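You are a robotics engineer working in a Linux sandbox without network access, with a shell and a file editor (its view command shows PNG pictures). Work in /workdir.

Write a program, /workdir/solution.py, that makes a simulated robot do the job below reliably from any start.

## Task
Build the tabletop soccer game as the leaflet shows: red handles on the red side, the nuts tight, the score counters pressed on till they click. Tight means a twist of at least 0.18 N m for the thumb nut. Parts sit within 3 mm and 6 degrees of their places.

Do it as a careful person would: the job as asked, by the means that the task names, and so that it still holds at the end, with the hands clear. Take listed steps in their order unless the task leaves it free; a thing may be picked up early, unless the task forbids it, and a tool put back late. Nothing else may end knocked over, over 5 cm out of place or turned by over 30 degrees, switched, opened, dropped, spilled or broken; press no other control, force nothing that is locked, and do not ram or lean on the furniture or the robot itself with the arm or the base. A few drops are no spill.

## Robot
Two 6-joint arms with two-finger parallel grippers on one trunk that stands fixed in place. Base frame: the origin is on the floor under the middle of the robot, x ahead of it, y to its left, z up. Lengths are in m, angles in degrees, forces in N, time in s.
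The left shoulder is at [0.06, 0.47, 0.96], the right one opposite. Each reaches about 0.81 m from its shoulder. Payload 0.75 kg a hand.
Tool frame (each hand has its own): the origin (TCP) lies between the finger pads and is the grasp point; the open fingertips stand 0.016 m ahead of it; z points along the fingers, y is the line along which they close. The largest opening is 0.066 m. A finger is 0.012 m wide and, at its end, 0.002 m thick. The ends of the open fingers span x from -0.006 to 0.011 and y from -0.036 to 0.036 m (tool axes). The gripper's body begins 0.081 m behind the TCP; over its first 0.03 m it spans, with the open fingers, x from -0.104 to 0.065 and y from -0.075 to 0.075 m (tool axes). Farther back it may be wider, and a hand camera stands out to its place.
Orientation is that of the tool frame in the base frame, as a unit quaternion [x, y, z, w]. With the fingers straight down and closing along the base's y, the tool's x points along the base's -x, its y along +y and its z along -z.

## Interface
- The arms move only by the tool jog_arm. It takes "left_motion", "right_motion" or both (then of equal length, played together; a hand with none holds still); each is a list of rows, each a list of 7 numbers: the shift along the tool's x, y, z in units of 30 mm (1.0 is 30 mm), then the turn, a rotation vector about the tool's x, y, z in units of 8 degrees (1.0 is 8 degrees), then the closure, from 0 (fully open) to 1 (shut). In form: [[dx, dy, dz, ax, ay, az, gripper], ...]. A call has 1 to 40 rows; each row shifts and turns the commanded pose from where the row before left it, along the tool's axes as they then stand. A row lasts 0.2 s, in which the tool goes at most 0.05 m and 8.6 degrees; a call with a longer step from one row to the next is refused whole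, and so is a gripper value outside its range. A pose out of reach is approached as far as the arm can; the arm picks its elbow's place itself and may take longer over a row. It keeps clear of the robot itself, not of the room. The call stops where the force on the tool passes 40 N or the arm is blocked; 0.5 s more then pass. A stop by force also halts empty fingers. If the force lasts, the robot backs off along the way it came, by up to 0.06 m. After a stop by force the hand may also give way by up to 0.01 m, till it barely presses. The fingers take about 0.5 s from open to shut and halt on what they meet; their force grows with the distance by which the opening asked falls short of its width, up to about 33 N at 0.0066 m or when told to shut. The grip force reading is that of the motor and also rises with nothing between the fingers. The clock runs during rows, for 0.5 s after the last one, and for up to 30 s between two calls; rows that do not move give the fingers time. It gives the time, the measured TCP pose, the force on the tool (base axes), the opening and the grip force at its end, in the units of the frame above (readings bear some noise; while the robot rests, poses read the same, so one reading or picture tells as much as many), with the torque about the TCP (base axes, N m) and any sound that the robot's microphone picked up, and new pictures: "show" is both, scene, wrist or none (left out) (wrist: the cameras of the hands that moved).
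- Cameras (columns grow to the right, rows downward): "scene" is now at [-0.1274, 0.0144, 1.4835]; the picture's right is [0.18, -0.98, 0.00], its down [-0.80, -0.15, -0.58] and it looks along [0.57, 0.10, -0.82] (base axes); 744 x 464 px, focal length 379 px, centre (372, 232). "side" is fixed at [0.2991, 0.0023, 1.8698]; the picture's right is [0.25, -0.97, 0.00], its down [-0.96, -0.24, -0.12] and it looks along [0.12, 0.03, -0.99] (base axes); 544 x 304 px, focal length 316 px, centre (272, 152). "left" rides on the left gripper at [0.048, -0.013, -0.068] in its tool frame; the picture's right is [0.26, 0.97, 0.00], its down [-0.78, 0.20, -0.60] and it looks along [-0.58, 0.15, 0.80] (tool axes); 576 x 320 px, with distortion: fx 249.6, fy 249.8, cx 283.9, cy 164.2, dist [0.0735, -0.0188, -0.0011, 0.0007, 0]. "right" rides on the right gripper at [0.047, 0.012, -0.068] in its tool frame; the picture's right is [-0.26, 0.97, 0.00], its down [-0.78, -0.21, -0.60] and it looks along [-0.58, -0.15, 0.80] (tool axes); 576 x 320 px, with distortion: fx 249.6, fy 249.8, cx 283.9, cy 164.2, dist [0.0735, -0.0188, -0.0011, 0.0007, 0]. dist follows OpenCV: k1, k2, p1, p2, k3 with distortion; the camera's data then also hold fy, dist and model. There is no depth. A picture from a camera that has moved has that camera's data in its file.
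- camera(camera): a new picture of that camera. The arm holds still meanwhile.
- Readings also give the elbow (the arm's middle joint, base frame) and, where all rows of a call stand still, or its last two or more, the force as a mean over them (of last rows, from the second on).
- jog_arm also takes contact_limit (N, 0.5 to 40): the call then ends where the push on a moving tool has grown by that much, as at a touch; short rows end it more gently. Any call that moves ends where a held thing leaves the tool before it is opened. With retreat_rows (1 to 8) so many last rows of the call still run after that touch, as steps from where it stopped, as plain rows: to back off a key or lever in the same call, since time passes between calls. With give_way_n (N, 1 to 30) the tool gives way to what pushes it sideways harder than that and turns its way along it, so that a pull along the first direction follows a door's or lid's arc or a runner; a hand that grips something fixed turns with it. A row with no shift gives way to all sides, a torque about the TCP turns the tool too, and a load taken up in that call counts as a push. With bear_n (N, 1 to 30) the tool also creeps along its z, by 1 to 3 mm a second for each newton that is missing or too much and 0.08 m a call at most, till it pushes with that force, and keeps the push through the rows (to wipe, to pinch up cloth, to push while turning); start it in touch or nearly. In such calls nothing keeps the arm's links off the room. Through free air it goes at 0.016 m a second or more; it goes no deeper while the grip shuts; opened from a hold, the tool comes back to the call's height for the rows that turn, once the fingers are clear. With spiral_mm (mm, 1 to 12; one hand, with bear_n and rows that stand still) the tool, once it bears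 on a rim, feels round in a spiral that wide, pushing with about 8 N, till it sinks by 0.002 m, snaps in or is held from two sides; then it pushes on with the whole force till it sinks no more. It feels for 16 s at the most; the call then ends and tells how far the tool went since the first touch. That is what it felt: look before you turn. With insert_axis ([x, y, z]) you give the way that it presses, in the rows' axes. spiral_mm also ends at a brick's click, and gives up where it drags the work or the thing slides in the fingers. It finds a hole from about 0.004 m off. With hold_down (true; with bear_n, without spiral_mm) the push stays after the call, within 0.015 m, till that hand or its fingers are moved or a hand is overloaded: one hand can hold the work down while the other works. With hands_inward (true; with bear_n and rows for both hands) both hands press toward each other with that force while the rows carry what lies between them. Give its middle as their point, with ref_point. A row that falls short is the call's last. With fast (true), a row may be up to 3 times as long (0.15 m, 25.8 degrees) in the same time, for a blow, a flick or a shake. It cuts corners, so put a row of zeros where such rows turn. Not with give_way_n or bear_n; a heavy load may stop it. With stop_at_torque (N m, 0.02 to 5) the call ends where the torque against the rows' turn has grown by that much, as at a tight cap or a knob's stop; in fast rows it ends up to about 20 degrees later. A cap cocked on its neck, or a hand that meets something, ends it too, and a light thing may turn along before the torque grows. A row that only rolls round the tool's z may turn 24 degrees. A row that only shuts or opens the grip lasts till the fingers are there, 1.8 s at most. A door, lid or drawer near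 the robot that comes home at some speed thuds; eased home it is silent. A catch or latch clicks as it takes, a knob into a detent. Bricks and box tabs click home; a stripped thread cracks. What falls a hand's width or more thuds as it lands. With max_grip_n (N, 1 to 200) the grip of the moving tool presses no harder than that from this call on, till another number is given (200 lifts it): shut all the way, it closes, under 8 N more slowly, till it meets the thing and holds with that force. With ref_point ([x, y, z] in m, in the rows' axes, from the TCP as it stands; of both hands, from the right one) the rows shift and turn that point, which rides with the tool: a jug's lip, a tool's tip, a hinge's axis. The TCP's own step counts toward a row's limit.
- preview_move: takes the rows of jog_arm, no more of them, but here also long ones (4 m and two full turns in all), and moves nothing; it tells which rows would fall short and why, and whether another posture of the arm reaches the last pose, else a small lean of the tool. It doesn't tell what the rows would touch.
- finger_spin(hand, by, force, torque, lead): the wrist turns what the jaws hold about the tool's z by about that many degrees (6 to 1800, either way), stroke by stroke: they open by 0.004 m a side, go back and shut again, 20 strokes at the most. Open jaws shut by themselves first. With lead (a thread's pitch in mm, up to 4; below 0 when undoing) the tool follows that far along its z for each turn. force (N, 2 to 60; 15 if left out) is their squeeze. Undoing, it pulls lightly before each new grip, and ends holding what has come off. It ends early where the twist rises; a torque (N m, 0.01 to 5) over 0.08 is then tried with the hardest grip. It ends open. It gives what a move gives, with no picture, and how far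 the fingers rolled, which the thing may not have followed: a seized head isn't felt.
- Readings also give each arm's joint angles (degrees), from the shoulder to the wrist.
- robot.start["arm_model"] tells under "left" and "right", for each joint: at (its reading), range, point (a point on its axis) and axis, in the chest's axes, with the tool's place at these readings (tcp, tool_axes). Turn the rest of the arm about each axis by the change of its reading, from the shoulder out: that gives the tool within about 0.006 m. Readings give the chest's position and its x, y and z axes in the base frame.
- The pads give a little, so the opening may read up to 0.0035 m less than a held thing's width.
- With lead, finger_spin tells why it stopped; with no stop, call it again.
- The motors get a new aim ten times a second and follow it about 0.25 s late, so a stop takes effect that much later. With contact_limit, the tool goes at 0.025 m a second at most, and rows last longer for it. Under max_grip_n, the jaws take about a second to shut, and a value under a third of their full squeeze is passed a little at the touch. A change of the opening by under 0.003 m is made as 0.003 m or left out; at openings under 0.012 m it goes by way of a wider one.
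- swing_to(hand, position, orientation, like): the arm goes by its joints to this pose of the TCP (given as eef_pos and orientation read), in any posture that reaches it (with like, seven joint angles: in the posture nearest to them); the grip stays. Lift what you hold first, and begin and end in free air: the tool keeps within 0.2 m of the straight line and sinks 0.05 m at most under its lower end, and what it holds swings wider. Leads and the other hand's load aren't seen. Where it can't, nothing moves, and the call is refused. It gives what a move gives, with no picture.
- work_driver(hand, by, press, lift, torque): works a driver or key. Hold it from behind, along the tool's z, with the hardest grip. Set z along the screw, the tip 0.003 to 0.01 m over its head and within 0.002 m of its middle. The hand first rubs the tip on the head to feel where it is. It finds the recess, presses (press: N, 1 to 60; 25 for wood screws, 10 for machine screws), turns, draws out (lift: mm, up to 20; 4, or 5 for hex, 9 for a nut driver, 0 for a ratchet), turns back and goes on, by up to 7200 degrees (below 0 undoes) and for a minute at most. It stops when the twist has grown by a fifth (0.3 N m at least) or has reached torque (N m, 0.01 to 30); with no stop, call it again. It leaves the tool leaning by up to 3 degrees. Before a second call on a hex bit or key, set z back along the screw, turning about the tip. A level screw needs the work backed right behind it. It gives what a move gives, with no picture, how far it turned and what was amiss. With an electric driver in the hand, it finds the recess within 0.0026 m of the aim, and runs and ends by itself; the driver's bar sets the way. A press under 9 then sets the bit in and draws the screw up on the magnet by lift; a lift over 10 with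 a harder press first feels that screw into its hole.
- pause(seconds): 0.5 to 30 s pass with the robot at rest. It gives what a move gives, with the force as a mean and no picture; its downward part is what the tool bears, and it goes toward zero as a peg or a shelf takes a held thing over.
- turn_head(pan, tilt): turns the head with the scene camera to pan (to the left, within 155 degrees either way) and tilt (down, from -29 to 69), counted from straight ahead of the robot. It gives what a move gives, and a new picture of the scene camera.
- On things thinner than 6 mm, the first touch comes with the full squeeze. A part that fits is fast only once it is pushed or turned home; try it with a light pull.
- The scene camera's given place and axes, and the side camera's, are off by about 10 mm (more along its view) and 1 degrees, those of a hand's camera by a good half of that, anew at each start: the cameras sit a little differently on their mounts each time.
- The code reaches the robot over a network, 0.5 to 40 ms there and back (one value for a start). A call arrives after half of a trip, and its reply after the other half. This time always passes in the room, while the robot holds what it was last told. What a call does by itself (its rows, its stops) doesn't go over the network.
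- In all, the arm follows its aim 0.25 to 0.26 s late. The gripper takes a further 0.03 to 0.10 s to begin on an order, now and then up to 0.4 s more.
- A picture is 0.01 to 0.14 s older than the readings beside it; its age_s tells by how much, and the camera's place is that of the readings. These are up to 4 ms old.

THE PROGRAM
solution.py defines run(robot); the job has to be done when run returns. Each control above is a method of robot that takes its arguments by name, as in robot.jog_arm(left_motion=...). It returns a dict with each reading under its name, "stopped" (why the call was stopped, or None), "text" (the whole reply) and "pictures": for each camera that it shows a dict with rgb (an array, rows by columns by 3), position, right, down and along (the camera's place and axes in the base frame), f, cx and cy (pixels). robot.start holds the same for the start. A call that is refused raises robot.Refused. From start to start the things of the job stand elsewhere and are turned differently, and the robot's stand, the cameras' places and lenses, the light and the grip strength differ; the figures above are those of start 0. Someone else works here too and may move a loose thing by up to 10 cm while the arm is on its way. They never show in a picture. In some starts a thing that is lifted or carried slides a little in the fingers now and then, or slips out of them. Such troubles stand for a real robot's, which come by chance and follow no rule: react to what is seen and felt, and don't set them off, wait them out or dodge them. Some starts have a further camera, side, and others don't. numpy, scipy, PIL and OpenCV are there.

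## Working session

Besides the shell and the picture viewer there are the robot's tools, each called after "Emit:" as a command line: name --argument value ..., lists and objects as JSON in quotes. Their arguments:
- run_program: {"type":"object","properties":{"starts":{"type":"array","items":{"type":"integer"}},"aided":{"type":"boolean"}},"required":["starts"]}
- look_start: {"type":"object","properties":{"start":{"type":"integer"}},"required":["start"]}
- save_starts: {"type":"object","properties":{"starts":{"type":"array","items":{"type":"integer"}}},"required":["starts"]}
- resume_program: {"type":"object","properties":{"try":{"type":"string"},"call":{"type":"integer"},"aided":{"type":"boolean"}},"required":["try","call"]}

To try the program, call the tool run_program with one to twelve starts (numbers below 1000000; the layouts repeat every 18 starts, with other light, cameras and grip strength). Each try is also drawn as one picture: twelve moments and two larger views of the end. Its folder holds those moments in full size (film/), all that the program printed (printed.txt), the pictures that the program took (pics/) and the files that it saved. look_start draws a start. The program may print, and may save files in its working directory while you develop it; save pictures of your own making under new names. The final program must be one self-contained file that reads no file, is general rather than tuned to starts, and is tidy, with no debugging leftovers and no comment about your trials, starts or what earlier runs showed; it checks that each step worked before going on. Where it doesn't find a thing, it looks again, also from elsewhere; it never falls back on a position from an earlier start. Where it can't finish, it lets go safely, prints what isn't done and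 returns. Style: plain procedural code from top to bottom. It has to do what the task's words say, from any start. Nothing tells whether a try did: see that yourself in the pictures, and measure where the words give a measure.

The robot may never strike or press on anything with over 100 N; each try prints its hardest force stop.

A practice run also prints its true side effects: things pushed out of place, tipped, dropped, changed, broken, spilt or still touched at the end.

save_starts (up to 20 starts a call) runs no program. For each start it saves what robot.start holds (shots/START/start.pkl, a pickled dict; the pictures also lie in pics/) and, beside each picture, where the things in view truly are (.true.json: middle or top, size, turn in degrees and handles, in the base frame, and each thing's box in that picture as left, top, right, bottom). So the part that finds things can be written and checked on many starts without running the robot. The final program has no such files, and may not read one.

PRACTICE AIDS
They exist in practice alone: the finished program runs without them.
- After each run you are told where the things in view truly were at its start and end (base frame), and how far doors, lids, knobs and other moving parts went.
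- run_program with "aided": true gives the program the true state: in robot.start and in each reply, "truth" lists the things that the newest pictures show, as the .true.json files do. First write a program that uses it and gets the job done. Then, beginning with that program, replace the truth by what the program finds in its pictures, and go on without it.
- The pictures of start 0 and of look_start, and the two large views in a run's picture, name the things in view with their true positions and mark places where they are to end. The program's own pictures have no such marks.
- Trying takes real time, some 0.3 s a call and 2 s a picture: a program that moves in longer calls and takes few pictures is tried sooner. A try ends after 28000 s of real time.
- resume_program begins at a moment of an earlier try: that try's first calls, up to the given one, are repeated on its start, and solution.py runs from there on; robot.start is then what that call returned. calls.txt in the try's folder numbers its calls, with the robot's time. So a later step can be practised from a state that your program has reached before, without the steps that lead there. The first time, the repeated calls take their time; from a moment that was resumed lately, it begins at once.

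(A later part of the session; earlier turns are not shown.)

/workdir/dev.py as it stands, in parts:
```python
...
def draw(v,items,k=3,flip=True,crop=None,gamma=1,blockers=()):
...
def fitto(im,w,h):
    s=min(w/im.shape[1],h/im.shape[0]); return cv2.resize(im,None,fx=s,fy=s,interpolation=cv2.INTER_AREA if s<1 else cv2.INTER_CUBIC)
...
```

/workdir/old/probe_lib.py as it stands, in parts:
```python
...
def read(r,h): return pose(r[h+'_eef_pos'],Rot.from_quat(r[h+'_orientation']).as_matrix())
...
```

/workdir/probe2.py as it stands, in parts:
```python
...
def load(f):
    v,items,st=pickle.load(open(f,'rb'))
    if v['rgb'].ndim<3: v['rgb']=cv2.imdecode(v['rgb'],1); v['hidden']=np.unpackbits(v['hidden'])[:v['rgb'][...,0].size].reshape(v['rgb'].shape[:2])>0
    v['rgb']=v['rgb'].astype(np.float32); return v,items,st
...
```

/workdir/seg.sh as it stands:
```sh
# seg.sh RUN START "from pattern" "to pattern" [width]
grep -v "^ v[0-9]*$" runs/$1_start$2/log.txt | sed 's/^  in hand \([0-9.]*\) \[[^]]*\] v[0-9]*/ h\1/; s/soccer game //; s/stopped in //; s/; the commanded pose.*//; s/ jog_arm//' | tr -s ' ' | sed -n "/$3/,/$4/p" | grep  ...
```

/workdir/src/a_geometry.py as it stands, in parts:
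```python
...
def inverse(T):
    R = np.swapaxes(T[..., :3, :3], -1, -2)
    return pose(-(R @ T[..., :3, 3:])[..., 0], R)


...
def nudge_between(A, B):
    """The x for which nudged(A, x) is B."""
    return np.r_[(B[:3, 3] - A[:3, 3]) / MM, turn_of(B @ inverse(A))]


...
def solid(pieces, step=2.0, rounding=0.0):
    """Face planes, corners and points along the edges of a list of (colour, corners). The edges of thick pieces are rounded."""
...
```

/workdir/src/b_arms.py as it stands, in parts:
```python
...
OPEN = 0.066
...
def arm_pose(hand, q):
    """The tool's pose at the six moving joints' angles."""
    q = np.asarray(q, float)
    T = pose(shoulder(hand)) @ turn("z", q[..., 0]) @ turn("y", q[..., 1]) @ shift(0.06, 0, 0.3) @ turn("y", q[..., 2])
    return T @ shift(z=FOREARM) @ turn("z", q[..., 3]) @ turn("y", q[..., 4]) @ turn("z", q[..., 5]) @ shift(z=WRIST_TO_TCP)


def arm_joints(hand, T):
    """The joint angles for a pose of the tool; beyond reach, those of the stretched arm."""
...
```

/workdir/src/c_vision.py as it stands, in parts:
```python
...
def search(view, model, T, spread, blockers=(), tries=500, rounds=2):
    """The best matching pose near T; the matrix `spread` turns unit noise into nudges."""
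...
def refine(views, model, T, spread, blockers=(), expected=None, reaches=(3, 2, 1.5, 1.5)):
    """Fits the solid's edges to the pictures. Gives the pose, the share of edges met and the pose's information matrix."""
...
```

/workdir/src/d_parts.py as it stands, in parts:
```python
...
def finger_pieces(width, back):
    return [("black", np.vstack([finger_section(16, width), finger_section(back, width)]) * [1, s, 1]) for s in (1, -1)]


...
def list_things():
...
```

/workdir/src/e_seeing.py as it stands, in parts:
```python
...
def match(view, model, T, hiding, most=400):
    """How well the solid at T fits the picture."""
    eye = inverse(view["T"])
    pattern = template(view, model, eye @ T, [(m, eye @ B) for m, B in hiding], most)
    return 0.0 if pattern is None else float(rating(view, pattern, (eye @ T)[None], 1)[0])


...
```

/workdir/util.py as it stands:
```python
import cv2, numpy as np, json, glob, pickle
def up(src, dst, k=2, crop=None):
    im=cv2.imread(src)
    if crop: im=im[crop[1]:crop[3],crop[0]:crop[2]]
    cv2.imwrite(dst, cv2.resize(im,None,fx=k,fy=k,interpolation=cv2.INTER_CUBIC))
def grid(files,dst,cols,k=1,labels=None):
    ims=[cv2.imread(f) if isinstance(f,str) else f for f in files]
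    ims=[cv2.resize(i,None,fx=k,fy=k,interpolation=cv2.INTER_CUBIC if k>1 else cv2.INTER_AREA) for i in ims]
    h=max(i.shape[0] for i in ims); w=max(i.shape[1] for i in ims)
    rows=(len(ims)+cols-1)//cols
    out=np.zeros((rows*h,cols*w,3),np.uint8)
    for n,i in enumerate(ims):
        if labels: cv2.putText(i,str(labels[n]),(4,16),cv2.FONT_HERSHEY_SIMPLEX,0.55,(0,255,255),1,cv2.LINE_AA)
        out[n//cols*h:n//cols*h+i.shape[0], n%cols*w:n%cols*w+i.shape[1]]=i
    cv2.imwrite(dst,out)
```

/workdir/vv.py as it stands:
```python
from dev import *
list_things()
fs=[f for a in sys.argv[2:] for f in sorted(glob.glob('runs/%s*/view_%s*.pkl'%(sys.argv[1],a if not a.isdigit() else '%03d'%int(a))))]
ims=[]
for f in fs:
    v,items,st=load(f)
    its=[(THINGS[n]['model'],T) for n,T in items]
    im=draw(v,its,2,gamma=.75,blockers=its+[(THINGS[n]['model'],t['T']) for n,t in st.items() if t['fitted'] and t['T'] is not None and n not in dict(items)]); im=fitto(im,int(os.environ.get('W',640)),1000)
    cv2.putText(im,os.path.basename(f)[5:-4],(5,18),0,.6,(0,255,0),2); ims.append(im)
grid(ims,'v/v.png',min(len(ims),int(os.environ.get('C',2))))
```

```bash
cd /workdir && sh seg.sh 042 49 "checkpoint blue_counter" "Not fitted" 170 | head -130
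```

```text
== checkpoint blue_counter call 2071 clock 3363.2 cpu 414
look red counter 1.22 (373.6 -155.5 754.1 yaw -12.1 tilt 101.8)
 seen board 1.52 (535.1 -249.6 735.4 yaw -90.1 tilt 0.8) [-3. 2. -6.]
seating red counter: across 372.9 above -83.5
plan red counter right 9.8 0.2 13 20 w60 (414.0 -233.4 752.6 yaw -31.7 tilt 90.0) False
 hover 1.08 [-0.7 -1.3 0.9 -0.6 0. -0.5]
 down [ 5.5 1.2 12.7 0.4 -0.8 0.2] [-5.7, -9.9, 20.6]
red counter: the fingers don't get down beside it
look red counter 1.24 (373.1 -155.2 758.3 yaw 150.3 tilt 104.7)
 seen board 1.35 (534.6 -252.2 741.2 yaw -90.4 tilt 0.2) [-1. -2. 6.]
 seen box 1.65 (414.4 63.1 738.7 yaw -92.9 tilt 0.3) [-0. -1. -1.]
look box 1.65 (414.4 63.1 738.7 yaw -92.9 tilt 0.3)
seating red counter: across 371.1 above -80.2
plan red counter right 10.0 0.2 17 30 w60 (414.9 -207.3 756.7 yaw -31.7 tilt 90.0) False
 hover 1.25 [-0.7 2. -0.5 3.2 1.3 1.3]
 TRUE 2106 red score counter [ 0.37 -0.14 0.76] -151.0 90 moved 4
 down [ 7.1 -0.3 12.2 0.8 -0.8 -0.1] [-3.2, -10.0, 18.7]
red counter: the fingers don't get down beside it
look red counter 1.3 (371.4 -150.4 757.5 yaw 159.3 tilt 99.8)
 seen box 1.32 (413.7 64.8 739.4 yaw -92.9 tilt 0.1) [-1. 2. -1.]
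seating red counter: across 367.0 above -79.1
plan red counter right 11.2 0.5 30 20 w28 (414.0 -205.6 756.7 yaw 177.1 tilt 90.0) False
 hover 1.16 [ 0.5 -0.2 0.9 -0.8 -0.3 -0.7]
 down [ 2. 2.1 3.5 0.4 -0.6 -0.4] [-1.2, -2.4, 0.5]
 shut 0.0269 [1.2, 1.1, -0.4]
 h1.25 feel 1.2/2 0.5/3 1.5/3 1.4/3 2.5/4 4.0/7 drift [2.4 3.9]
 set down 5.2
 TRUE 2140 red score counter [ 0.41 -0.2 0.76] -1.0 90 moved 68
 seen red counter 1.26 (420.7 -198.0 756.3 yaw -124.4 tilt 87.2) [7. 7. 0.]
look red counter 1.26 (420.7 -198.0 756.3 yaw -124.4 tilt 87.2)
 seen box 1.62 (414.8 63.1 738.6 yaw -92.7 tilt 0.6) [ 1. -2. -1.]
look box 1.62 (414.8 63.1 738.6 yaw -92.7 tilt 0.6)
seating red counter: across 420.8 above -76.8
plan red counter right 5.4 0.0 37 50 w60 (493.1 5.3 820.0 yaw 177.3 tilt 0.0) False
 hover 1.2 [ 0.7 -0.7 -2.4 2.1 -3.5 -0.7]
 down [ 1.9 10.7 11.5 1.2 -2.3 1. ] [-4.1, 1.2, 8.2]
red counter: the fingers don't get down beside it
look red counter 1.3 (422.8 -198.4 756.1 yaw 127.7 tilt 92.7)
 seen box 1.44 (413.5 65.1 739.4 yaw -92.9 tilt 0.1) [-1. 2. -1.]
seating red counter: across 423.7 above -78.1
plan red counter right 6.7 0.0 53 40 w60 (491.7 7.0 820.0 yaw -2.9 tilt 0.0) False
 hover 0.99 [ 1.7 -0.8 -1.6 2.7 1.7 0.2]
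 down [ 0.9 8.8 13.7 1. -2.1 1.2] [-11.9, -0.4, 18.0]
red counter: the fingers don't get down beside it
 TRUE 2183 red score counter [ 0.41 -0.2 0.76] -3.0 90 moved 5
look red counter 1.18 (424.2 -202.3 757.1 yaw 4.1 tilt 90.2)
 seen box 1.59 (414.4 62.9 738.9 yaw -92.8 tilt 0.3) [ 1. -2. -1.]
look box 1.59 (414.4 62.9 738.9 yaw -92.8 tilt 0.3)
seating red counter: across 425.1 above -76.5
plan red counter right 7.6 0.0 40 50 w60 (492.6 5.0 820.0 yaw -2.8 tilt 0.0) False
 hover 1.27 [-0.4 -0.1 -0.2 -1.3 -1. -0.4]
 down [ 1.3 8.3 13.3 0.4 -1.8 1.4] [-9.3, 0.4, 16.2]
red counter: the fingers don't get down beside it
look red counter 1.22 (426.0 -201.7 756.2 yaw 65.4 tilt 90.8)
 seen box 1.61 (414.7 62.9 738.7 yaw -92.7 tilt 0.6) [ 0. -0. -1.]
look box 1.61 (414.7 62.9 738.7 yaw -92.7 tilt 0.6)
seating red counter: across 424.1 above -78.2
plan red counter right 8.5 0.0 51 40 w60 (493.1 5.2 820.0 yaw 177.3 tilt 0.0) False
 hover 1.03 [ 1.5 -0.8 -0.3 -2.6 -0.6 -2.2]
 TRUE 2223 red score counter [ 0.43 -0.2 0.76] -36.0 90 moved 21
 down [ 0.4 4. 0.9 0.6 -0.2 0.3] [0.0, 1.6, -0.8]
 TRUE 2224 red score counter [ 0.46 -0.23 0.76] 12.0 90 moved 40
red counter: the fingers haven't closed on it
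look red counter 0.83 (427.4 -202.5 757.2 yaw 151.0 tilt 91.5)
 seen red counter 1.09 (473.8 -227.6 755.1 yaw -20.2 tilt 93.7) [ 47. -29. -3.]
look red counter 1.09 (473.8 -227.6 755.1 yaw -20.2 tilt 93.7)
 seen red counter 1.13 (471.5 -228.4 757.2 yaw -89.7 tilt 88.7) [-3. 1. 3.]
look red counter 1.13 (471.5 -228.4 757.2 yaw -89.7 tilt 88.7)
 seen box 1.59 (414.7 63.6 738.7 yaw -92.8 tilt 0.2) [-0. 1. -1.]
look box 1.59 (414.7 63.6 738.7 yaw -92.8 tilt 0.2)
seating red counter: across 452.7 above -75.6
plan red counter right 9.1 0.0 41 50 w60 (493.0 5.8 820.0 yaw 177.2 tilt 0.0) False
 hover 1.15 [-0.4 2.1 -3.7 8.3 -0.9 5.3]
 down [ 3.6 8. 11.9 0.4 -1.9 1.3] [-9.9, -2.6, 12.9]
red counter: the fingers don't get down beside it
look red counter 1.17 (473.7 -225.6 756.8 yaw 119.8 tilt 91.9)
 seen box 1.61 (414.5 63.3 739.0 yaw -92.8 tilt 0.3) [-0. -0. -1.]
look box 1.61 (414.5 63.3 739.0 yaw -92.8 tilt 0.3)
seating red counter: across 450.4 above -77.5
plan red counter right 8.4 0.0 42 50 w60 (492.8 5.5 820.0 yaw 177.2 tilt 0.0) False
 hover 1.16 [-0.6 -0.1 -2.4 4.6 1.6 2.2]
 TRUE 2278 red score counter [ 0.47 -0.23 0.76] 14.0 76 moved 7
 down [ 8.2 7.3 14.9 0.5 -2.4 1.2] [-4.1, -1.2, 13.3]
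red counter: the fingers don't get down beside it
look red counter 1.16 (475.2 -224.2 756.3 yaw 126.0 tilt 92.4)
 seen box 1.57 (414.1 63.0 738.7 yaw -92.8 tilt 0.2) [-0. -1. -1.]
look box 1.57 (414.1 63.0 738.7 yaw -92.8 tilt 0.2)
seating red counter: across 448.9 above -77.9
plan red counter right 9.7 0.0 6 0 w60 (443.2 -181.7 756.2 yaw -31.7 tilt 90.0) False
 hover 1.12 [ 0.3 -0.3 -1.6 5.7 2.5 2.7]
 down [ 3.5 4.4 12.8 1.1 -1. -1. ] [-9.2, -4.8, 16.1]
red counter: the fingers don't get down beside it
look red counter 1.2 (476.2 -223.5 757.3 yaw -127.7 tilt 91.1)
 seen box 1.6 (414.4 63.7 738.7 yaw -92.8 tilt 0.3) [ 0. 0. -1.]
look box 1.6 (414.4 63.7 738.7 yaw -92.8 tilt 0.3)
seating red counter: across 449.0 above -76.5
plan red counter right 10.3 0.0 11 10 w60 (404.6 -138.1 756.1 yaw 58.3 tilt 90.0) False
 hover 1.2 [-0.9 -0.4 0. -2.4 0.3 -0.1]
 down [ 0.2 1.2 0.9 -0.1 -0.3 0.2] [0.0, 0.4, -1.2]
 shut 0.0593 [-0.9, -1.1, 0.2]
 h1.1 feel 1.8/2 1.2/2 2.1/2 2.0/5 3.4/8 drift [1.6 1.7]
 set down 4.7
 TRUE 2339 red score counter [ 0.41 -0.15 0.76] 92.0 90 moved 41
look red counter 1.18 (407.0 -136.0 756.4 yaw 2.1 tilt 89.9)
 seen box 1.6 (414.8 63.4 738.7 yaw -92.8 tilt 0.2) [ 0. -0. -1.]
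look box 1.6 (414.8 63.4 738.7 yaw -92.8 tilt 0.2)
seating red counter: across 363.1 above -76.8
plan red counter right 5.8 0.0 40 50 w60 (493.1 5.5 820.0 yaw 177.2 tilt 0.0) False
 hover 1.13 [-0.7 0.7 -1.6 0.4 -1.7 0.2]
 down [ 9.6 0.5 15.1 1.4 -0.9 -1.1] [0.7, -10.0, 15.6]
red counter: the fingers don't get down beside it
look red counter 1.05 (406.2 -133.7 754.8 yaw -163.5 tilt 89.1)
 seen box 1.56 (414.7 63.3 738.9 yaw -92.8 tilt 0.2) [-0. -0. -1.]
look box 1.56 (414.7 63.3 738.9 yaw -92.8 tilt 0.2)
seating red counter: across 360.8 above -78.4
plan red counter right 6.7 0.0 49 40 w60 (493.0 5.4 820.0 yaw -2.8 tilt 0.0) False
 hover 1.0 [ 0.5 1. -0.6 0.9 -2.9 -1.3]
 TRUE 2380 red score counter [ 0.41 -0.13 0.76] 107.0 90 moved 20
 down [ 3.5 1. 0.8 0.2 -0.4 -0.2] [0.8, 0.4, -0.5]
 TRUE 2381 red goal [0.42 0.21 0.79] -93.0 0 moved 4
 TRUE 2381 top rail [0.33 0.07 0.81] 87.0 0 moved 4
 TRUE 2381 blue goal [ 0.41 -0.08 0.79] 87.0 0 moved 4
 TRUE 2381 red score counter [ 0.38 -0.12 0.75] 98.0 74 moved 29
 TRUE 2381 thumb nut [ 0.33 -0.05 0.83] -25.0 0 moved 4
 TRUE 2381 thumb nut [0.34 0.2 0.83] 147.0 0 moved 5
red counter: the fingers haven't closed on it
 seen red counter 1.1 (384.5 -102.0 750.6 yaw -76.7 tilt 75.1) [-24. 31. -2.]
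look red counter 1.1 (384.5 -102.0 750.6 yaw -76.7 tilt 75.1)
 seen box 1.27 (412.2 68.0 740.6 yaw -93.8 tilt 0.6) [-3. 5. 1.]
look red counter 0.94 (384.5 -102.0 750.6 yaw -76.7 tilt 75.1)
```

```bash
cd /workdir && ls runs/042_start49 | grep "hover_red_counter" | tr '\n' ' '; W=700 python vv.py 042_start49 $(ls runs/042_start49 | grep "hover_red_counter" | head -6 | cut -d_ -f2 | sed 's/^0*//')
```

```text
view_255_hover_red_counter.pkl view_258_hover_red_counter.pkl view_260_hover_red_counter.pkl view_264_hover_red_counter.pkl view_266_hover_red_counter.pkl view_269_hover_red_counter.pkl view_272_hover_red_counter.pkl view_277_hover_red_counter.pkl view_280_hover_red_counter.pkl view_283_hover_red_counter.pkl view_286_hover_red_counter.pkl view_290_hover_red_counter.pkl view_293_hover_red_counter.pkl 
```

View /workdir/v/v.png

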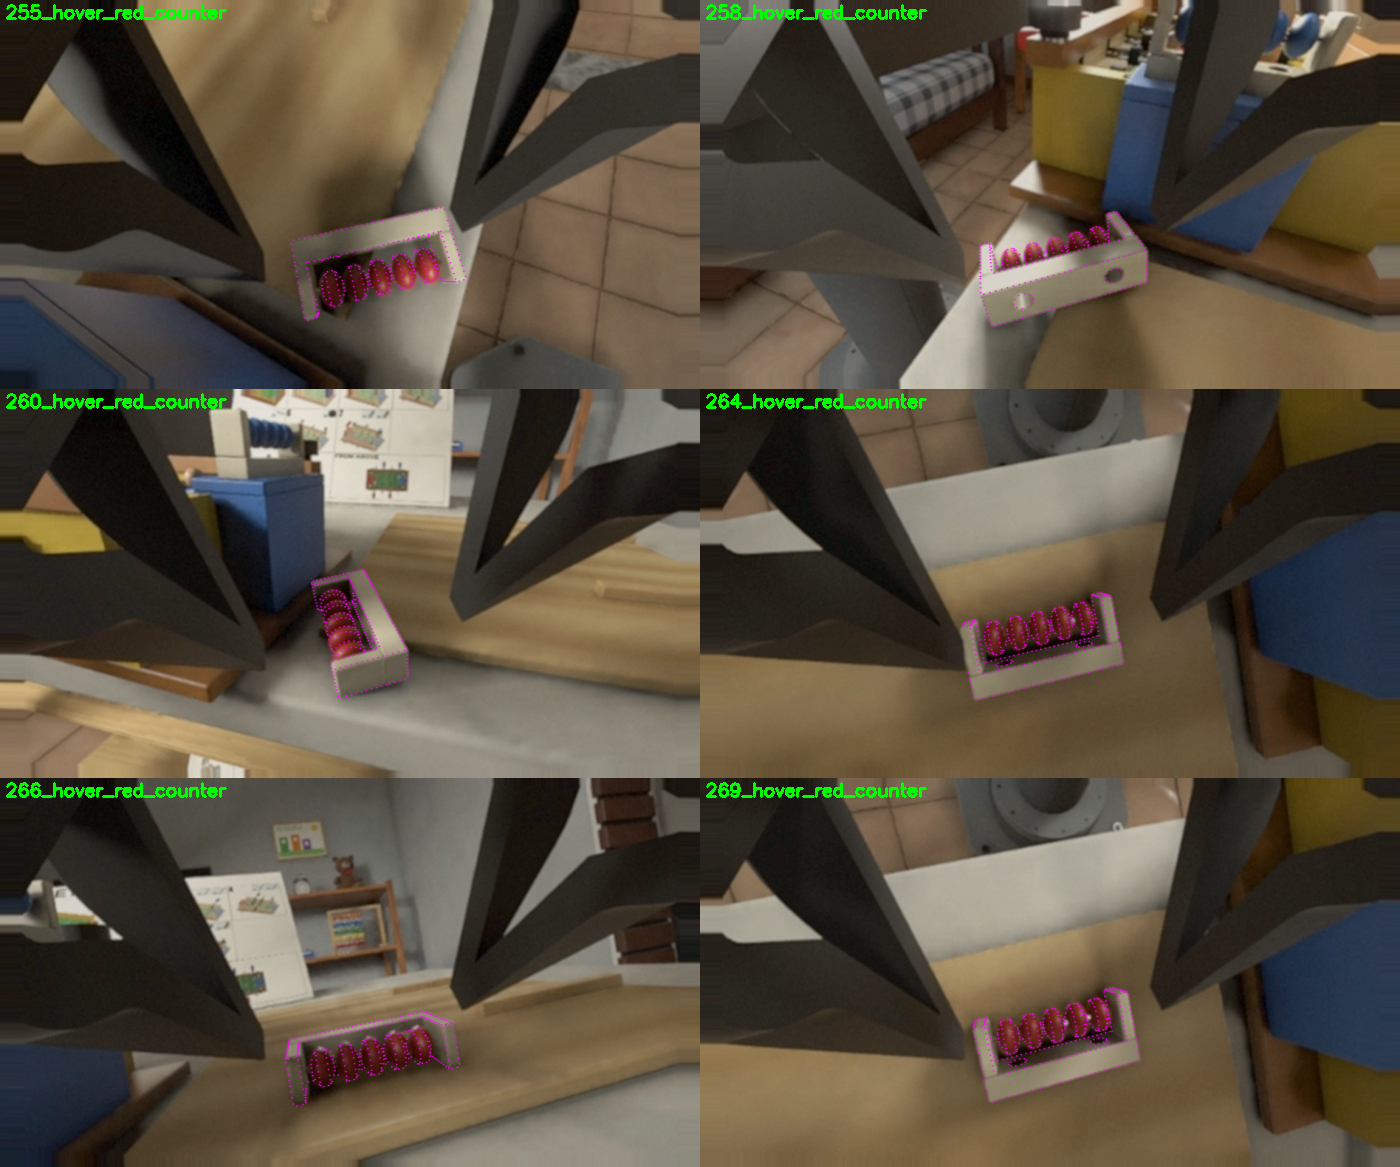

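```bash
cd /workdir && cat > t_w60.py <<'E'
import re,glob,sys,numpy as np
for d in sorted(glob.glob('runs/0[34][0-9]_start*/log.txt')):
    if not re.search('runs/0(39|40|41|42)',d): continue
    L=open(d).read().split('\n'); out=[]
    for i,l in enumerate(L):
        m=re.match(r'(plan|aside) (\w+) counter (\w+) \S+ (?:\S+ )?(\d+) (\d+) w(\d+)',l)
        if m:
            seg=L[i+1:i+14]; dn=next((s for s in seg if s.startswith('  down')),None); ok=False
            for s in seg:
                if s.startswith('look') or 'counter:' in s: break
                if s.startswith('  shut'): ok=True
            if dn: out.append('%s%s/w%s%s'%(m[3][0].upper(),m[4],m[6],'' if ok else '!'+re.search(r'\[([^\]]*)\]',dn)[1].replace('  ',' ')[:16]))
    print(d[5:-8],' '.join(out))
E
python t_w60.py; grep "in hand" runs/042_start49/log.txt | tail -12 | cut -c1-70
```

```text
039_start0 R32/w60 R1/w16 R44/w60 R20/w16 L1/w16 L2/w16
039_start1 
039_start11 R30/w60 R20/w16
039_start12 R28/w60 L10/w16 R28/w60 R42/w60 R1/w16 R1/w16 R6/w60 R1/w60 R31/w60 R0/w16 R3/w16
039_start13 R1/w16 R13/w60 R41/w60 L29/w16
039_start15 R41/w60 R9/w16 R14/w60 R31/w60 L9/w16
039_start16 R40/w60 R11/w16 R18/w60 R41/w60 L0/w16 L1/w16
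039_start17 R42/w60 R1/w16 R41/w60 R30/w16 L1/w16!-3.9 3.3 -3.8 0. L0/w16
039_start2 R30/w60 R21/w16 R20/w16 R39/w60 L19/w16
039_start6 
039_start8 
039_start9 R2/w60 R42/w60 R11/w16 R8/w60! 0.8 3.9 10.3 1. R13/w60 L52/w60!-0.2 -2.3 8.3 -0 R2/w60 R51/w60 R40/w16 L12/w16
040_start1 R33/w60 L2/w16 R8/w60 R50/w60 R1/w16
040_start11 
040_start12 R24/w60 L10/w16 L10/w16 R10/w60 R41/w60 R10/w16 R12/w16
040_start18 
040_start21 R50/w60 R22/w16 L9/w16 R49/w60 R1/w16
040_start22 R1/w16 R15/w60 R41/w60 L2/w16
040_start23 R41/w60 L1/w16 R2/w60 R41/w60 R2/w16
040_start25 R42/w60 R1/w16 R1/w60 R51/w60 L21/w16
040_start28 R49/w60 R0/w16 R2/w28 R32/w60 L30/w16
040_start32 R41/w60 L1/w16 R2/w60 R40/w60 L11/w16
040_start6 L42/w60!-0.8 -3.1 7. -0. R9/w60 R40/w60 R20/w16 R3/w60 L30/w60 L1/w16
040_start8 R9/w16 R30/w60 L4/w16
041_start18 R10/w60 R9/w60
042_start36 R34/w60 R33/w60 R1/w16 R1/w60 R42/w60 L19/w16
042_start37 R7/w60 R10/w60 R30/w60 R11/w16 R1/w60 R40/w60 L8/w16
042_start38 R40/w60 R1/w16 R41/w60 L1/w16
042_start39 R30/w60 L19/w16 R21/w60 R41/w60 R1/w16
042_start40 R6/w60 R1/w16 R9/w60 R31/w60
042_start45 R2/w60 R41/w60 R9/w16 R10/w60 L50/w60!-0. -2.6 6.9 -0. L50/w60! 2. -2.  6.2 -0. L49/w60! 1.1 -1.3 5.7 -0 R1/w60 R51/w60 R39/w16 L10/w16
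042_start47 R16/w60 R41/w60 L11/w16 R0/w60 R41/w60 R10/w16
042_start49 R2/w16 R13/w60! 5.5 1.2 12.7 0. R17/w60! 7.1 -0.3 12.2 0 R30/w28 R37/w60! 1.9 10.7 11.5 1 R53/w60! 0.9 8.8 13.7 1. R40/w60! 1.3 8.3 13.3 0. R51/w60! 0.4 4.  0.9 0.6 R41/w60! 3.6 8. 11.9 0.4 R42/w60! 8.2 7.3 14.9 0. R6/w60! 3.5 4.4 12.8 1. R11/w60 R40/w60! 9.6 0.5 15.1 1. R49/w60! 3.5 1.  0.8 0.2
042_start50 R41/w60 L10/w16 R1/w60 R41/w60 R0/w16
042_start51 R41/w60 R11/w16 R16/w60 R40/w60 L8/w16
042_start52 R40/w60 R9/w16 R10/w60 R40/w60 L11/w16
042_start53 R18/w60 R41/w60 R1/w16 R1/w28 R41/w60 L19/w16
  in hand 1.36 [ 1.3 -0.1  0.2  0.  -0.8  0.1] v210    feel 2.2/2 1.2/
  in hand 1.62 [-0.5 -0.1  0.4 -0.3  0.9  0.2] v219    feel 1.4/2 -0.0
  in hand 1.39 [ 0.5 -0.2  0.   0.2  0.4 -0.1] v223  box 1.37 [-0.7 -1
  in hand 1.4 [ 0.1 -0.1 -0.1  0.7 -0.1 -0.1] v225  box 1.37 [-0.1  0.
  in hand 1.33 [-0.2  0.1  0.4  0.2 -0.1 -0.4] v227  box 1.43 [-0.  -0
  in hand 1.28 [ 0.3 -0.3 -0.3  0.7  1.3 -0.5] v229  box 1.38 [ 0.5  0
  in hand 1.09 [ 0.5 -0.1 -0.8  0.2  1.7  0.6] v244  box 1.4 [-1.   0.
  in hand 1.09 [-0.  -0.   0.1 -0.1  0.1  0.3] v246  box 1.49 [-0.2  0
  in hand 1.11 [-0.1  0.   0.1 -0.  -0.1  0.2] v248  box 1.29 [ 0.2  0
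  in hand 1.1 [ 0.1  0.2 -0.1 -0.7  0.2 -0.1] v250  box 1.34 [ 0.2 -0.
  in hand 1.25 [ 0.5  0.1 -0.5  0.1  0.   0.8] v261    feel 1.2/2 0.5/
  in hand 1.1 [ 0.1  0.1  0.1  0.1 -0.2  0. ] v287    feel 1.8/2 1.2/2
```

```bash
cd /workdir && cat > t_trim.py <<'E'
from dev import *
for s in sys.argv[2:]:
    for ck in ('blue_goal','rail_1','nut_3','blue_counter'):
        f='runs/%s_start%s/ck_%s.pkl'%(sys.argv[1],s,ck)
        if os.path.exists(f):
            a=pickle.load(open(f,'rb'))[0]['right']
            print(s,ck.ljust(12),a['trim'][0].round(2),a['trim'][1].round(2), a['offsets'].round(1) if ck=='blue_goal' else '')
E
python t_trim.py 042 49 36 47 50 45; cat > t_f49.py <<'E'
from dev import *
list_things(); ims=[]
fing=solid(finger_pieces(OPEN,-20),1)
for f in sys.argv[1:]:
    f=glob.glob('runs/%s/view_%s*'%tuple(f.split(':')))[0]
    v,items,st=load(f); v['hidden']=v['hidden']*False
    im=draw(v,[(fing,v['tool'])],4,gamma=.6,crop=(150,90,450,260)); ims.append(fitto(im,900,600))
    T,met,_=refine([v],fing,v['tool'],np.diag([3,3,3,.5,.5,.5])); print(f,met,nudge_between(np.eye(4),inverse(v['tool'])@T).round(2))
grid(ims,'v/v.png',2)
E
python t_f49.py 042_start49:255 042_start49:264 042_start49:283 042_start49:286
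```

```text
49 blue_goal    [ 0.11  0.24  0.62 -0.02 -0.09  0.25] [-0.   -0.06 -0.27 -0.36 -0.8  -0.06] [-1.3 -0.1 -0.3  3.1  1.6  2.9]
49 rail_1       [-0.01 -0.1   0.61  0.09 -0.27 -0.16] [-0.26 -0.18  0.2  -0.23 -0.72 -0.29] 
49 nut_3        [ 0.06 -0.52  1.23 -0.61 -1.28  0.15] [-0.78 -0.2   1.59 -1.05 -0.3   0.26] 
49 blue_counter [ 0.1  -0.68  1.97 -0.02 -1.3  -0.66] [-0.59 -0.83  1.64 -0.36 -1.35  0.21] 
36 blue_goal    [ 0.12  0.25  0.41  0.16 -0.25  0.06] [-0.11 -0.16 -0.23  0.03 -0.06  0.1 ] [ 0.7 -0.1 -0.1 -1.9 -0.9 -1. ]
36 rail_1       [ 0.14  0.17 -0.07  0.04  0.31  0.65] [ 0.07  0.17 -0.2  -0.54 -0.18  0.14] 
36 nut_3        [-0.02  0.74  0.15  0.56 -0.15  0.03] [-0.18  0.44 -0.76  0.38 -0.38 -0.37] 
36 blue_counter [-0.08  0.7   0.33  0.61 -0.76  0.32] [-0.27  0.79 -0.88  0.11 -0.74 -0.41] 
47 blue_goal    [-0.01  0.06  0.17  0.12 -0.01  0.21] [-0.14  0.36 -0.34 -0.15 -0.23 -0.13] [ 1.1  0.1 -0.1 -1.1 -1.  -0.2]
47 rail_1       [ 0.08  0.37 -0.04 -0.15  0.08  0.6 ] [ 0.26  0.49 -0.43 -0.37  0.15 -0.19] 
47 nut_3        [-0.05  0.61  0.06  0.08  0.23  0.13] [ 0.01  0.33 -0.88 -0.14 -0.24 -0.16] 
47 blue_counter [-0.03  0.23  0.46  0.07 -0.26 -0.01] [-0.19  0.32 -0.06 -0.04 -0.47 -0.17] 
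50 blue_goal    [-0.07  0.27  0.29 -0.03 -0.27 -0.03] [-0.25  0.2  -0.03 -0.3  -0.63 -0.06] [ 1.1  0.   0.1 -2.  -1.7  1.1]
50 rail_1       [-0.24  0.11  0.29  0.77 -0.37 -0.21] [-0.61  0.11 -0.06 -0.42 -0.39 -1.01] 
50 nut_3        [ 0.12  0.24  0.15  0.04 -0.17  0.38] [-0.03  0.22 -0.3  -0.2  -0.46  0.13] 
50 blue_counter [ 0.25 -0.04  0.21 -0.05 -0.15  0.39] [ 0.07  0.01 -0.18 -0.52 -0.53  0.13] 
45 blue_goal    [ 0.06 -0.11  1.08 -0.01 -0.32  0.14] [-0.01 -0.36  0.82 -0.15 -0.84 -0.3 ] [-0.  -0.1 -0.2  1.2  1.9 -0.7]
45 rail_1       [ 0.02 -0.59  1.75  0.23 -0.62 -0.26] [-0.27 -0.75  1.33 -0.33 -1.11 -0.79] 
45 nut_3        [ 0.02 -0.57  1.54 -0.08 -0.97  0.33] [-0.44 -0.48  1.83 -0.32 -1.25 -0.01] 
45 blue_counter [ 0.06 -0.45  1.4  -0.02 -0.84  0.18] [-0.04 -0.37  1.24 -0.29 -1.13 -0.27] 
runs/042_start49/view_255_hover_red_counter.pkl 0.513953488372093 [ 0.36 -0.03  0.23 -0.06  0.31  0.06]
runs/042_start49/view_264_hover_red_counter.pkl 0.49767441860465117 [0.41 0.08 0.18 0.1  0.35 0.24]
runs/042_start49/view_283_hover_red_counter.pkl 0.49534883720930234 [ 0.44  0.02  0.04 -0.05  0.33  0.08]
runs/042_start49/view_286_hover_red_counter.pkl 0.5465116279069767 [0.42 0.05 0.1  0.02 0.36 0.17]
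```

View /workdir/v/v.png

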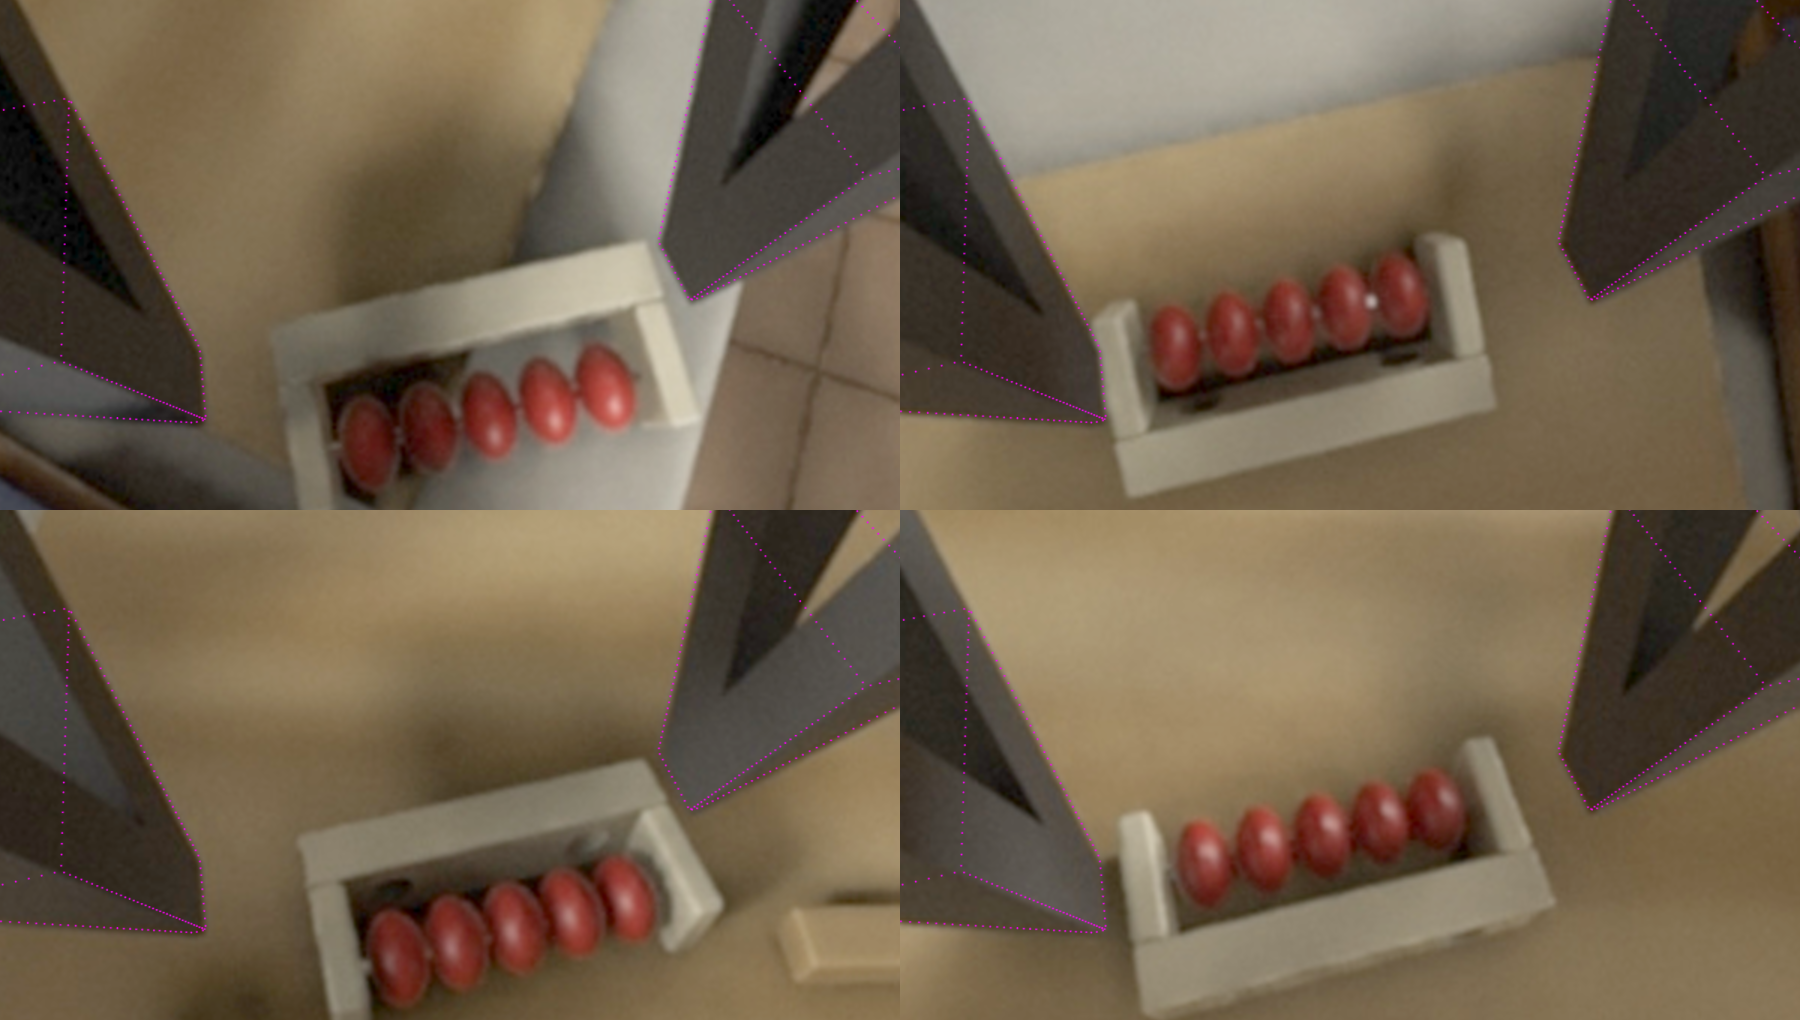

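```bash
cd /workdir && cat > t_trim.py <<'E'
from dev import *
for s in sys.argv[3:]:
    for l in open('runs/%s_start%s/ck.txt'%(sys.argv[1],s)):
        ck=l.split()[0]
        f='runs/%s_start%s/ck_%s.pkl'%(sys.argv[1],s,ck)
        A,S,t,n=pickle.load(open(f,'rb')); a=A[sys.argv[2]]
        if 'rod' in ck and n>1500: continue
        q=arm_joints(sys.argv[2],a['aim']); d=nudge_between(a['aim'],arm_pose(sys.argv[2],q+a['trim'].mean(0)))
        print(s,ck.ljust(14),n,a['trim'].mean(0).round(1),'band',(a['trim'][1]-a['trim'][0]).round(1),'as pose',d.round(1))
E
python t_trim.py 042 right 49 45 36; grep -h "commanded pose" runs/042_start*/log.txt | head -3 | cut -c1-300
```

```text
49 cal            41 [-0.  -0.   0.2 -0.1 -0.2  0. ] band [-0.   0.  -0.2  0.4 -0.3  0.1] as pose [ 0.1 -0.2 -0.8 -0.1 -0.1 -0. ]
49 stock          75 [-0.1  0.   0.1  0.1 -0.2 -0.1] band [-0.4 -0.1 -0.2 -0.1 -0.5 -0.2] as pose [ 0.8 -1.  -0.3  0.1 -0.  -0.1]
49 box            135 [-0.1  0.2  0.   0.1 -0.1 -0.2] band [-0.3 -0.2  0.1 -0.2 -0.4 -0.4] as pose [ 0.4  0.  -0.9  0.1  0.1  0.1]
49 blue_goal      186 [ 0.1  0.1  0.2 -0.2 -0.4  0.1] band [-0.1 -0.3 -0.9 -0.3 -0.7 -0.3] as pose [ 0.4  0.3 -1.4  0.  -0.2  0. ]
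49 red_goal       268 [-0.1 -0.2  0.6 -0.1 -0.7 -0.1] band [-0.2 -0.2 -0.4  0.  -0.6  0.2] as pose [-0.3 -0.8 -2.2 -0.1 -0.2  0. ]
49 red_keeper_rod 300 [-0.1 -0.2  0.6 -0.1 -0.7 -0.1] band [-0.2 -0.2 -0.4  0.  -0.6  0.2] as pose [-0.3 -0.8 -2.2 -0.1 -0.2  0. ]
49 blue_keeper_rod 340 [-0.1 -0.1  0.4 -0.  -0.4 -0.2] band [-0.2 -0.3 -0.6  0.  -0.4  0.1] as pose [ 1.1 -0.9 -0.9  0.  -0.1  0.2]
49 blue_striker_rod 381 [-0.1 -0.1  0.2 -0.  -0.3 -0.1] band [-0.2 -0.3 -0.3  0.  -0.6  0. ] as pose [ 0.  -0.6 -0.4 -0.1 -0.2  0. ]
49 red_striker_rod 419 [-0.1 -0.1  0.2 -0.  -0.3 -0.1] band [-0.2 -0.3 -0.3  0.  -0.6  0. ] as pose [ 0.  -0.6 -0.4 -0.1 -0.2  0. ]
49 rail_2         460 [-0.2 -0.1  0.2  0.1 -0.4 -0.3] band [-0.3 -0.1 -0.6 -0.4 -0.1 -0.2] as pose [ 0.5 -0.6 -0.4  0.1 -0.4  0.1]
49 rail_1         532 [-0.1 -0.1  0.4 -0.1 -0.5 -0.2] band [-0.3 -0.1 -0.4 -0.3 -0.5 -0.1] as pose [-0.1 -0.8 -1.5 -0.1 -0.2  0.1]
49 nut_2          835 [-0.  -0.2  0.4 -0.1 -0.5 -0.2] band [-0.5 -0.4 -0.4 -0.2 -0.8 -0.3] as pose [-0.1 -0.6 -0.9 -0.2 -0.3  0.1]
49 nut_1          1282 [-0.3 -1.1  2.  -0.  -1.6 -0.7] band [-0.5  0.5  0.6 -0.5 -0.7 -0.1] as pose [-3.3 -1.2 -5.7 -0.1 -0.7  0.5]
49 nut_4          1627 [-0.1 -0.7  2.1  0.  -1.5 -0.5] band [-0.7 -0.2  0.4 -0.2  0.4  0.4] as pose [-3.7 -0.2 -8.1 -0.  -0.   0.4]
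49 nut_3          2013 [-0.4 -0.4  1.4 -0.8 -0.8  0.2] band [-0.8  0.3  0.4 -0.4  1.   0.1] as pose [-3.3 -4.1 -5.8 -0.8  0.3 -0.5]
49 blue_counter   2071 [-0.2 -0.8  1.8 -0.2 -1.3 -0.2] band [-0.7 -0.1 -0.3 -0.3 -0.   0.9] as pose [-3.3 -1.4 -6.2 -0.2 -0.2  0. ]
45 cal            42 [-0.   0.1 -0.1 -0.2 -0.   0.3] band [-0.2 -0.3 -0.3 -0.2 -0.3 -0.7] as pose [ 0.4 -0.7 -0.1 -0.2  0.  -0.3]
45 stock          74 [ 0.  -0.1  0.3 -0.2 -0.3  0.1] band [-0.1  0.1  0.2 -0.  -0.2 -0.5] as pose [ 0.2 -0.3 -0.6 -0.1 -0.2 -0.1]
45 box            131 [-0.1 -0.   0.   0.   0.  -0.2] band [-0.3 -0.7 -0.1 -0.2 -0.  -0.7] as pose [-0.4 -0.5 -0.2  0.   0.1  0. ]
45 blue_goal      180 [ 0.  -0.2  1.  -0.1 -0.6 -0.1] band [-0.1 -0.2 -0.3 -0.1 -0.5 -0.4] as pose [-1.2 -1.3 -3.1 -0.2  0.   0. ]
45 red_goal       261 [-0.2 -0.4  0.8  0.2 -0.5 -0.2] band [-0.3 -0.2 -0.1 -0.3 -0.9 -0.8] as pose [-1.7 -0.1 -2.9  0.2 -0.1 -0. ]
45 rail_2         445 [-0.2 -0.4  0.8  0.1 -0.5 -0.2] band [-0.7  0.  -0.  -0.5 -0.7 -0.4] as pose [-1.6 -0.3 -2.2  0.  -0.2  0. ]
45 rail_1         523 [-0.1 -0.7  1.5 -0.  -0.9 -0.5] band [-0.3 -0.2 -0.4 -0.6 -0.5 -0.5] as pose [-3.6 -0.3 -5.2 -0.1  0.   0.4]
45 nut_1          825 [-0.1 -0.4  1.3  0.  -1.  -0.1] band [-0.4 -0.3 -0.1 -0.5 -0.3 -0.4] as pose [-1.8 -0.4 -5.1 -0.  -0.1 -0. ]
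45 nut_2          1307 [-0.2 -0.8  1.8  0.1 -1.  -0.6] band [-0.2  0.3  0.8 -0.3 -0.6 -0.2] as pose [-4.1 -0.2 -6.   0.1 -0.   0.4]
45 nut_4          1646 [-0.2 -0.6  1.4  0.2 -0.8 -0.6] band [-0.4  0.1  0.  -0.1 -0.4  0.3] as pose [-3.1  0.2 -5.1  0.2  0.   0.4]
45 nut_3          1980 [-0.2 -0.5  1.7 -0.2 -1.1  0.2] band [-0.5  0.1  0.3 -0.2 -0.3 -0.3] as pose [-3.1 -1.2 -6.6 -0.2  0.1 -0.3]
45 blue_counter   2089 [ 0.  -0.4  1.3 -0.2 -1.  -0. ] band [-0.1  0.1 -0.2 -0.3 -0.3 -0.5] as pose [-0.8 -1.8 -3.2 -0.1 -0.2 -0.1]
45 red_counter    2331 [-0.3 -0.2  0.8 -0.  -0.5 -0.6] band [-0.3 -0.   0.1  0.4 -0.2  1. ] as pose [-1.6 -1.2 -3.2 -0.1  0.1  0.4]
36 cal            40 [-0.1  0.  -0.1  0.1 -0.1 -0.1] band [-0.1 -0.3 -0.4  0.3 -0.4 -0. ] as pose [ 0.7 -0.   0.3  0.1 -0.1  0. ]
36 stock          90 [ 0.1 -0.1  0.2  0.3 -0.1 -0.1] band [-0.2 -0.3 -0.8  0.1 -0.1 -0. ] as pose [-1.   1.8  0.3  0.2  0.1  0.1]
36 box            261 [ 0.1 -0.2  0.2  0.1 -0.   0.1] band [-0.4 -0.4 -0.7 -0.1 -0.1 -0.7] as pose [-1.2 -0.   0.6  0.1  0.1 -0. ]
36 red_goal       313 [ 0.3 -0.   0.4  0.1 -0.3  0.5] band [-0.1 -0.1 -0.  -0.2 -0.1 -0.3] as pose [-3.1  1.1 -2.   0.1  0.2 -0.2]
36 blue_goal      405 [ 0.   0.   0.1  0.1 -0.2  0.1] band [-0.2 -0.4 -0.6 -0.1  0.2  0. ] as pose [ 0.3  0.3 -0.7  0.1 -0.  -0.1]
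36 rail_2         606 [ 0.2  0.1 -0.1 -0.4 -0.1  0.6] band [ 0.1 -0.1 -0.5 -0.6 -0.1 -0.8] as pose [-1.   1.3  0.1  0.1 -0.1 -0.2]
36 rail_1         644 [ 0.1  0.2 -0.1 -0.3  0.1  0.4] band [-0.1 -0.  -0.1 -0.6 -0.5 -0.5] as pose [-0.2  0.4 -1.3 -0.2  0.1 -0.2]
36 nut_2          985 [ 0.1  0.1 -0.3  0.1  0.1  0.3] band [-0.  -0.3 -0.6 -0.   0.1 -0.3] as pose [ 0.8  0.4  1.   0.1 -0.  -0.2]
36 nut_1          1419 [-0.1  0.3  0.2  0.3 -0.4 -0.2] band [-0.1 -0.4 -0.5 -0.1  0.3 -0.2] as pose [ 1.1  0.3 -2.5  0.3  0.1  0.1]
36 nut_3          1763 [-0.1  0.6 -0.3  0.5 -0.3 -0.2] band [-0.2 -0.3 -0.9 -0.2 -0.2 -0.4] as pose [ 3.1  0.8 -0.8  0.5 -0.   0.1]
36 nut_4          2143 [-0.1  0.6 -0.1 -0.1 -0.6  0.3] band [-0.2  0.1 -0.5 -0.8 -0.1 -0.5] as pose [ 3.2 -1.2 -1.6 -0.1 -0.1 -0.4]
36 red_counter    2223 [-0.1  0.5 -0.2  0.6 -0.5 -0.6] band [-0.1  0.2 -0.7 -0.5 -0.2 -0.2] as pose [ 1.5  2.2 -2.6  0.5  0.1  0.2]
36 blue_counter   2334 [-0.2  0.7 -0.3  0.4 -0.7 -0. ] band [-0.2  0.1 -1.2 -0.5  0.  -0.7] as pose [ 4.9 -0.1 -1.6  0.3 -0.3 -0.2]
red goal: the arm was stopped: stopped in row 6 (right hand): the force on the tool passed its limit at 40 N (the readings are from after the stop); the commanded pose is now the measured one
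   [515 jog_arm] ['stopped in row 16 (right hand): the held thing left the tool; the commanded pose is now the measured one']
rail 1: the arm was stopped: stopped in row 16 (right hand): the held thing left the tool; the commanded pose is now the measured one
```

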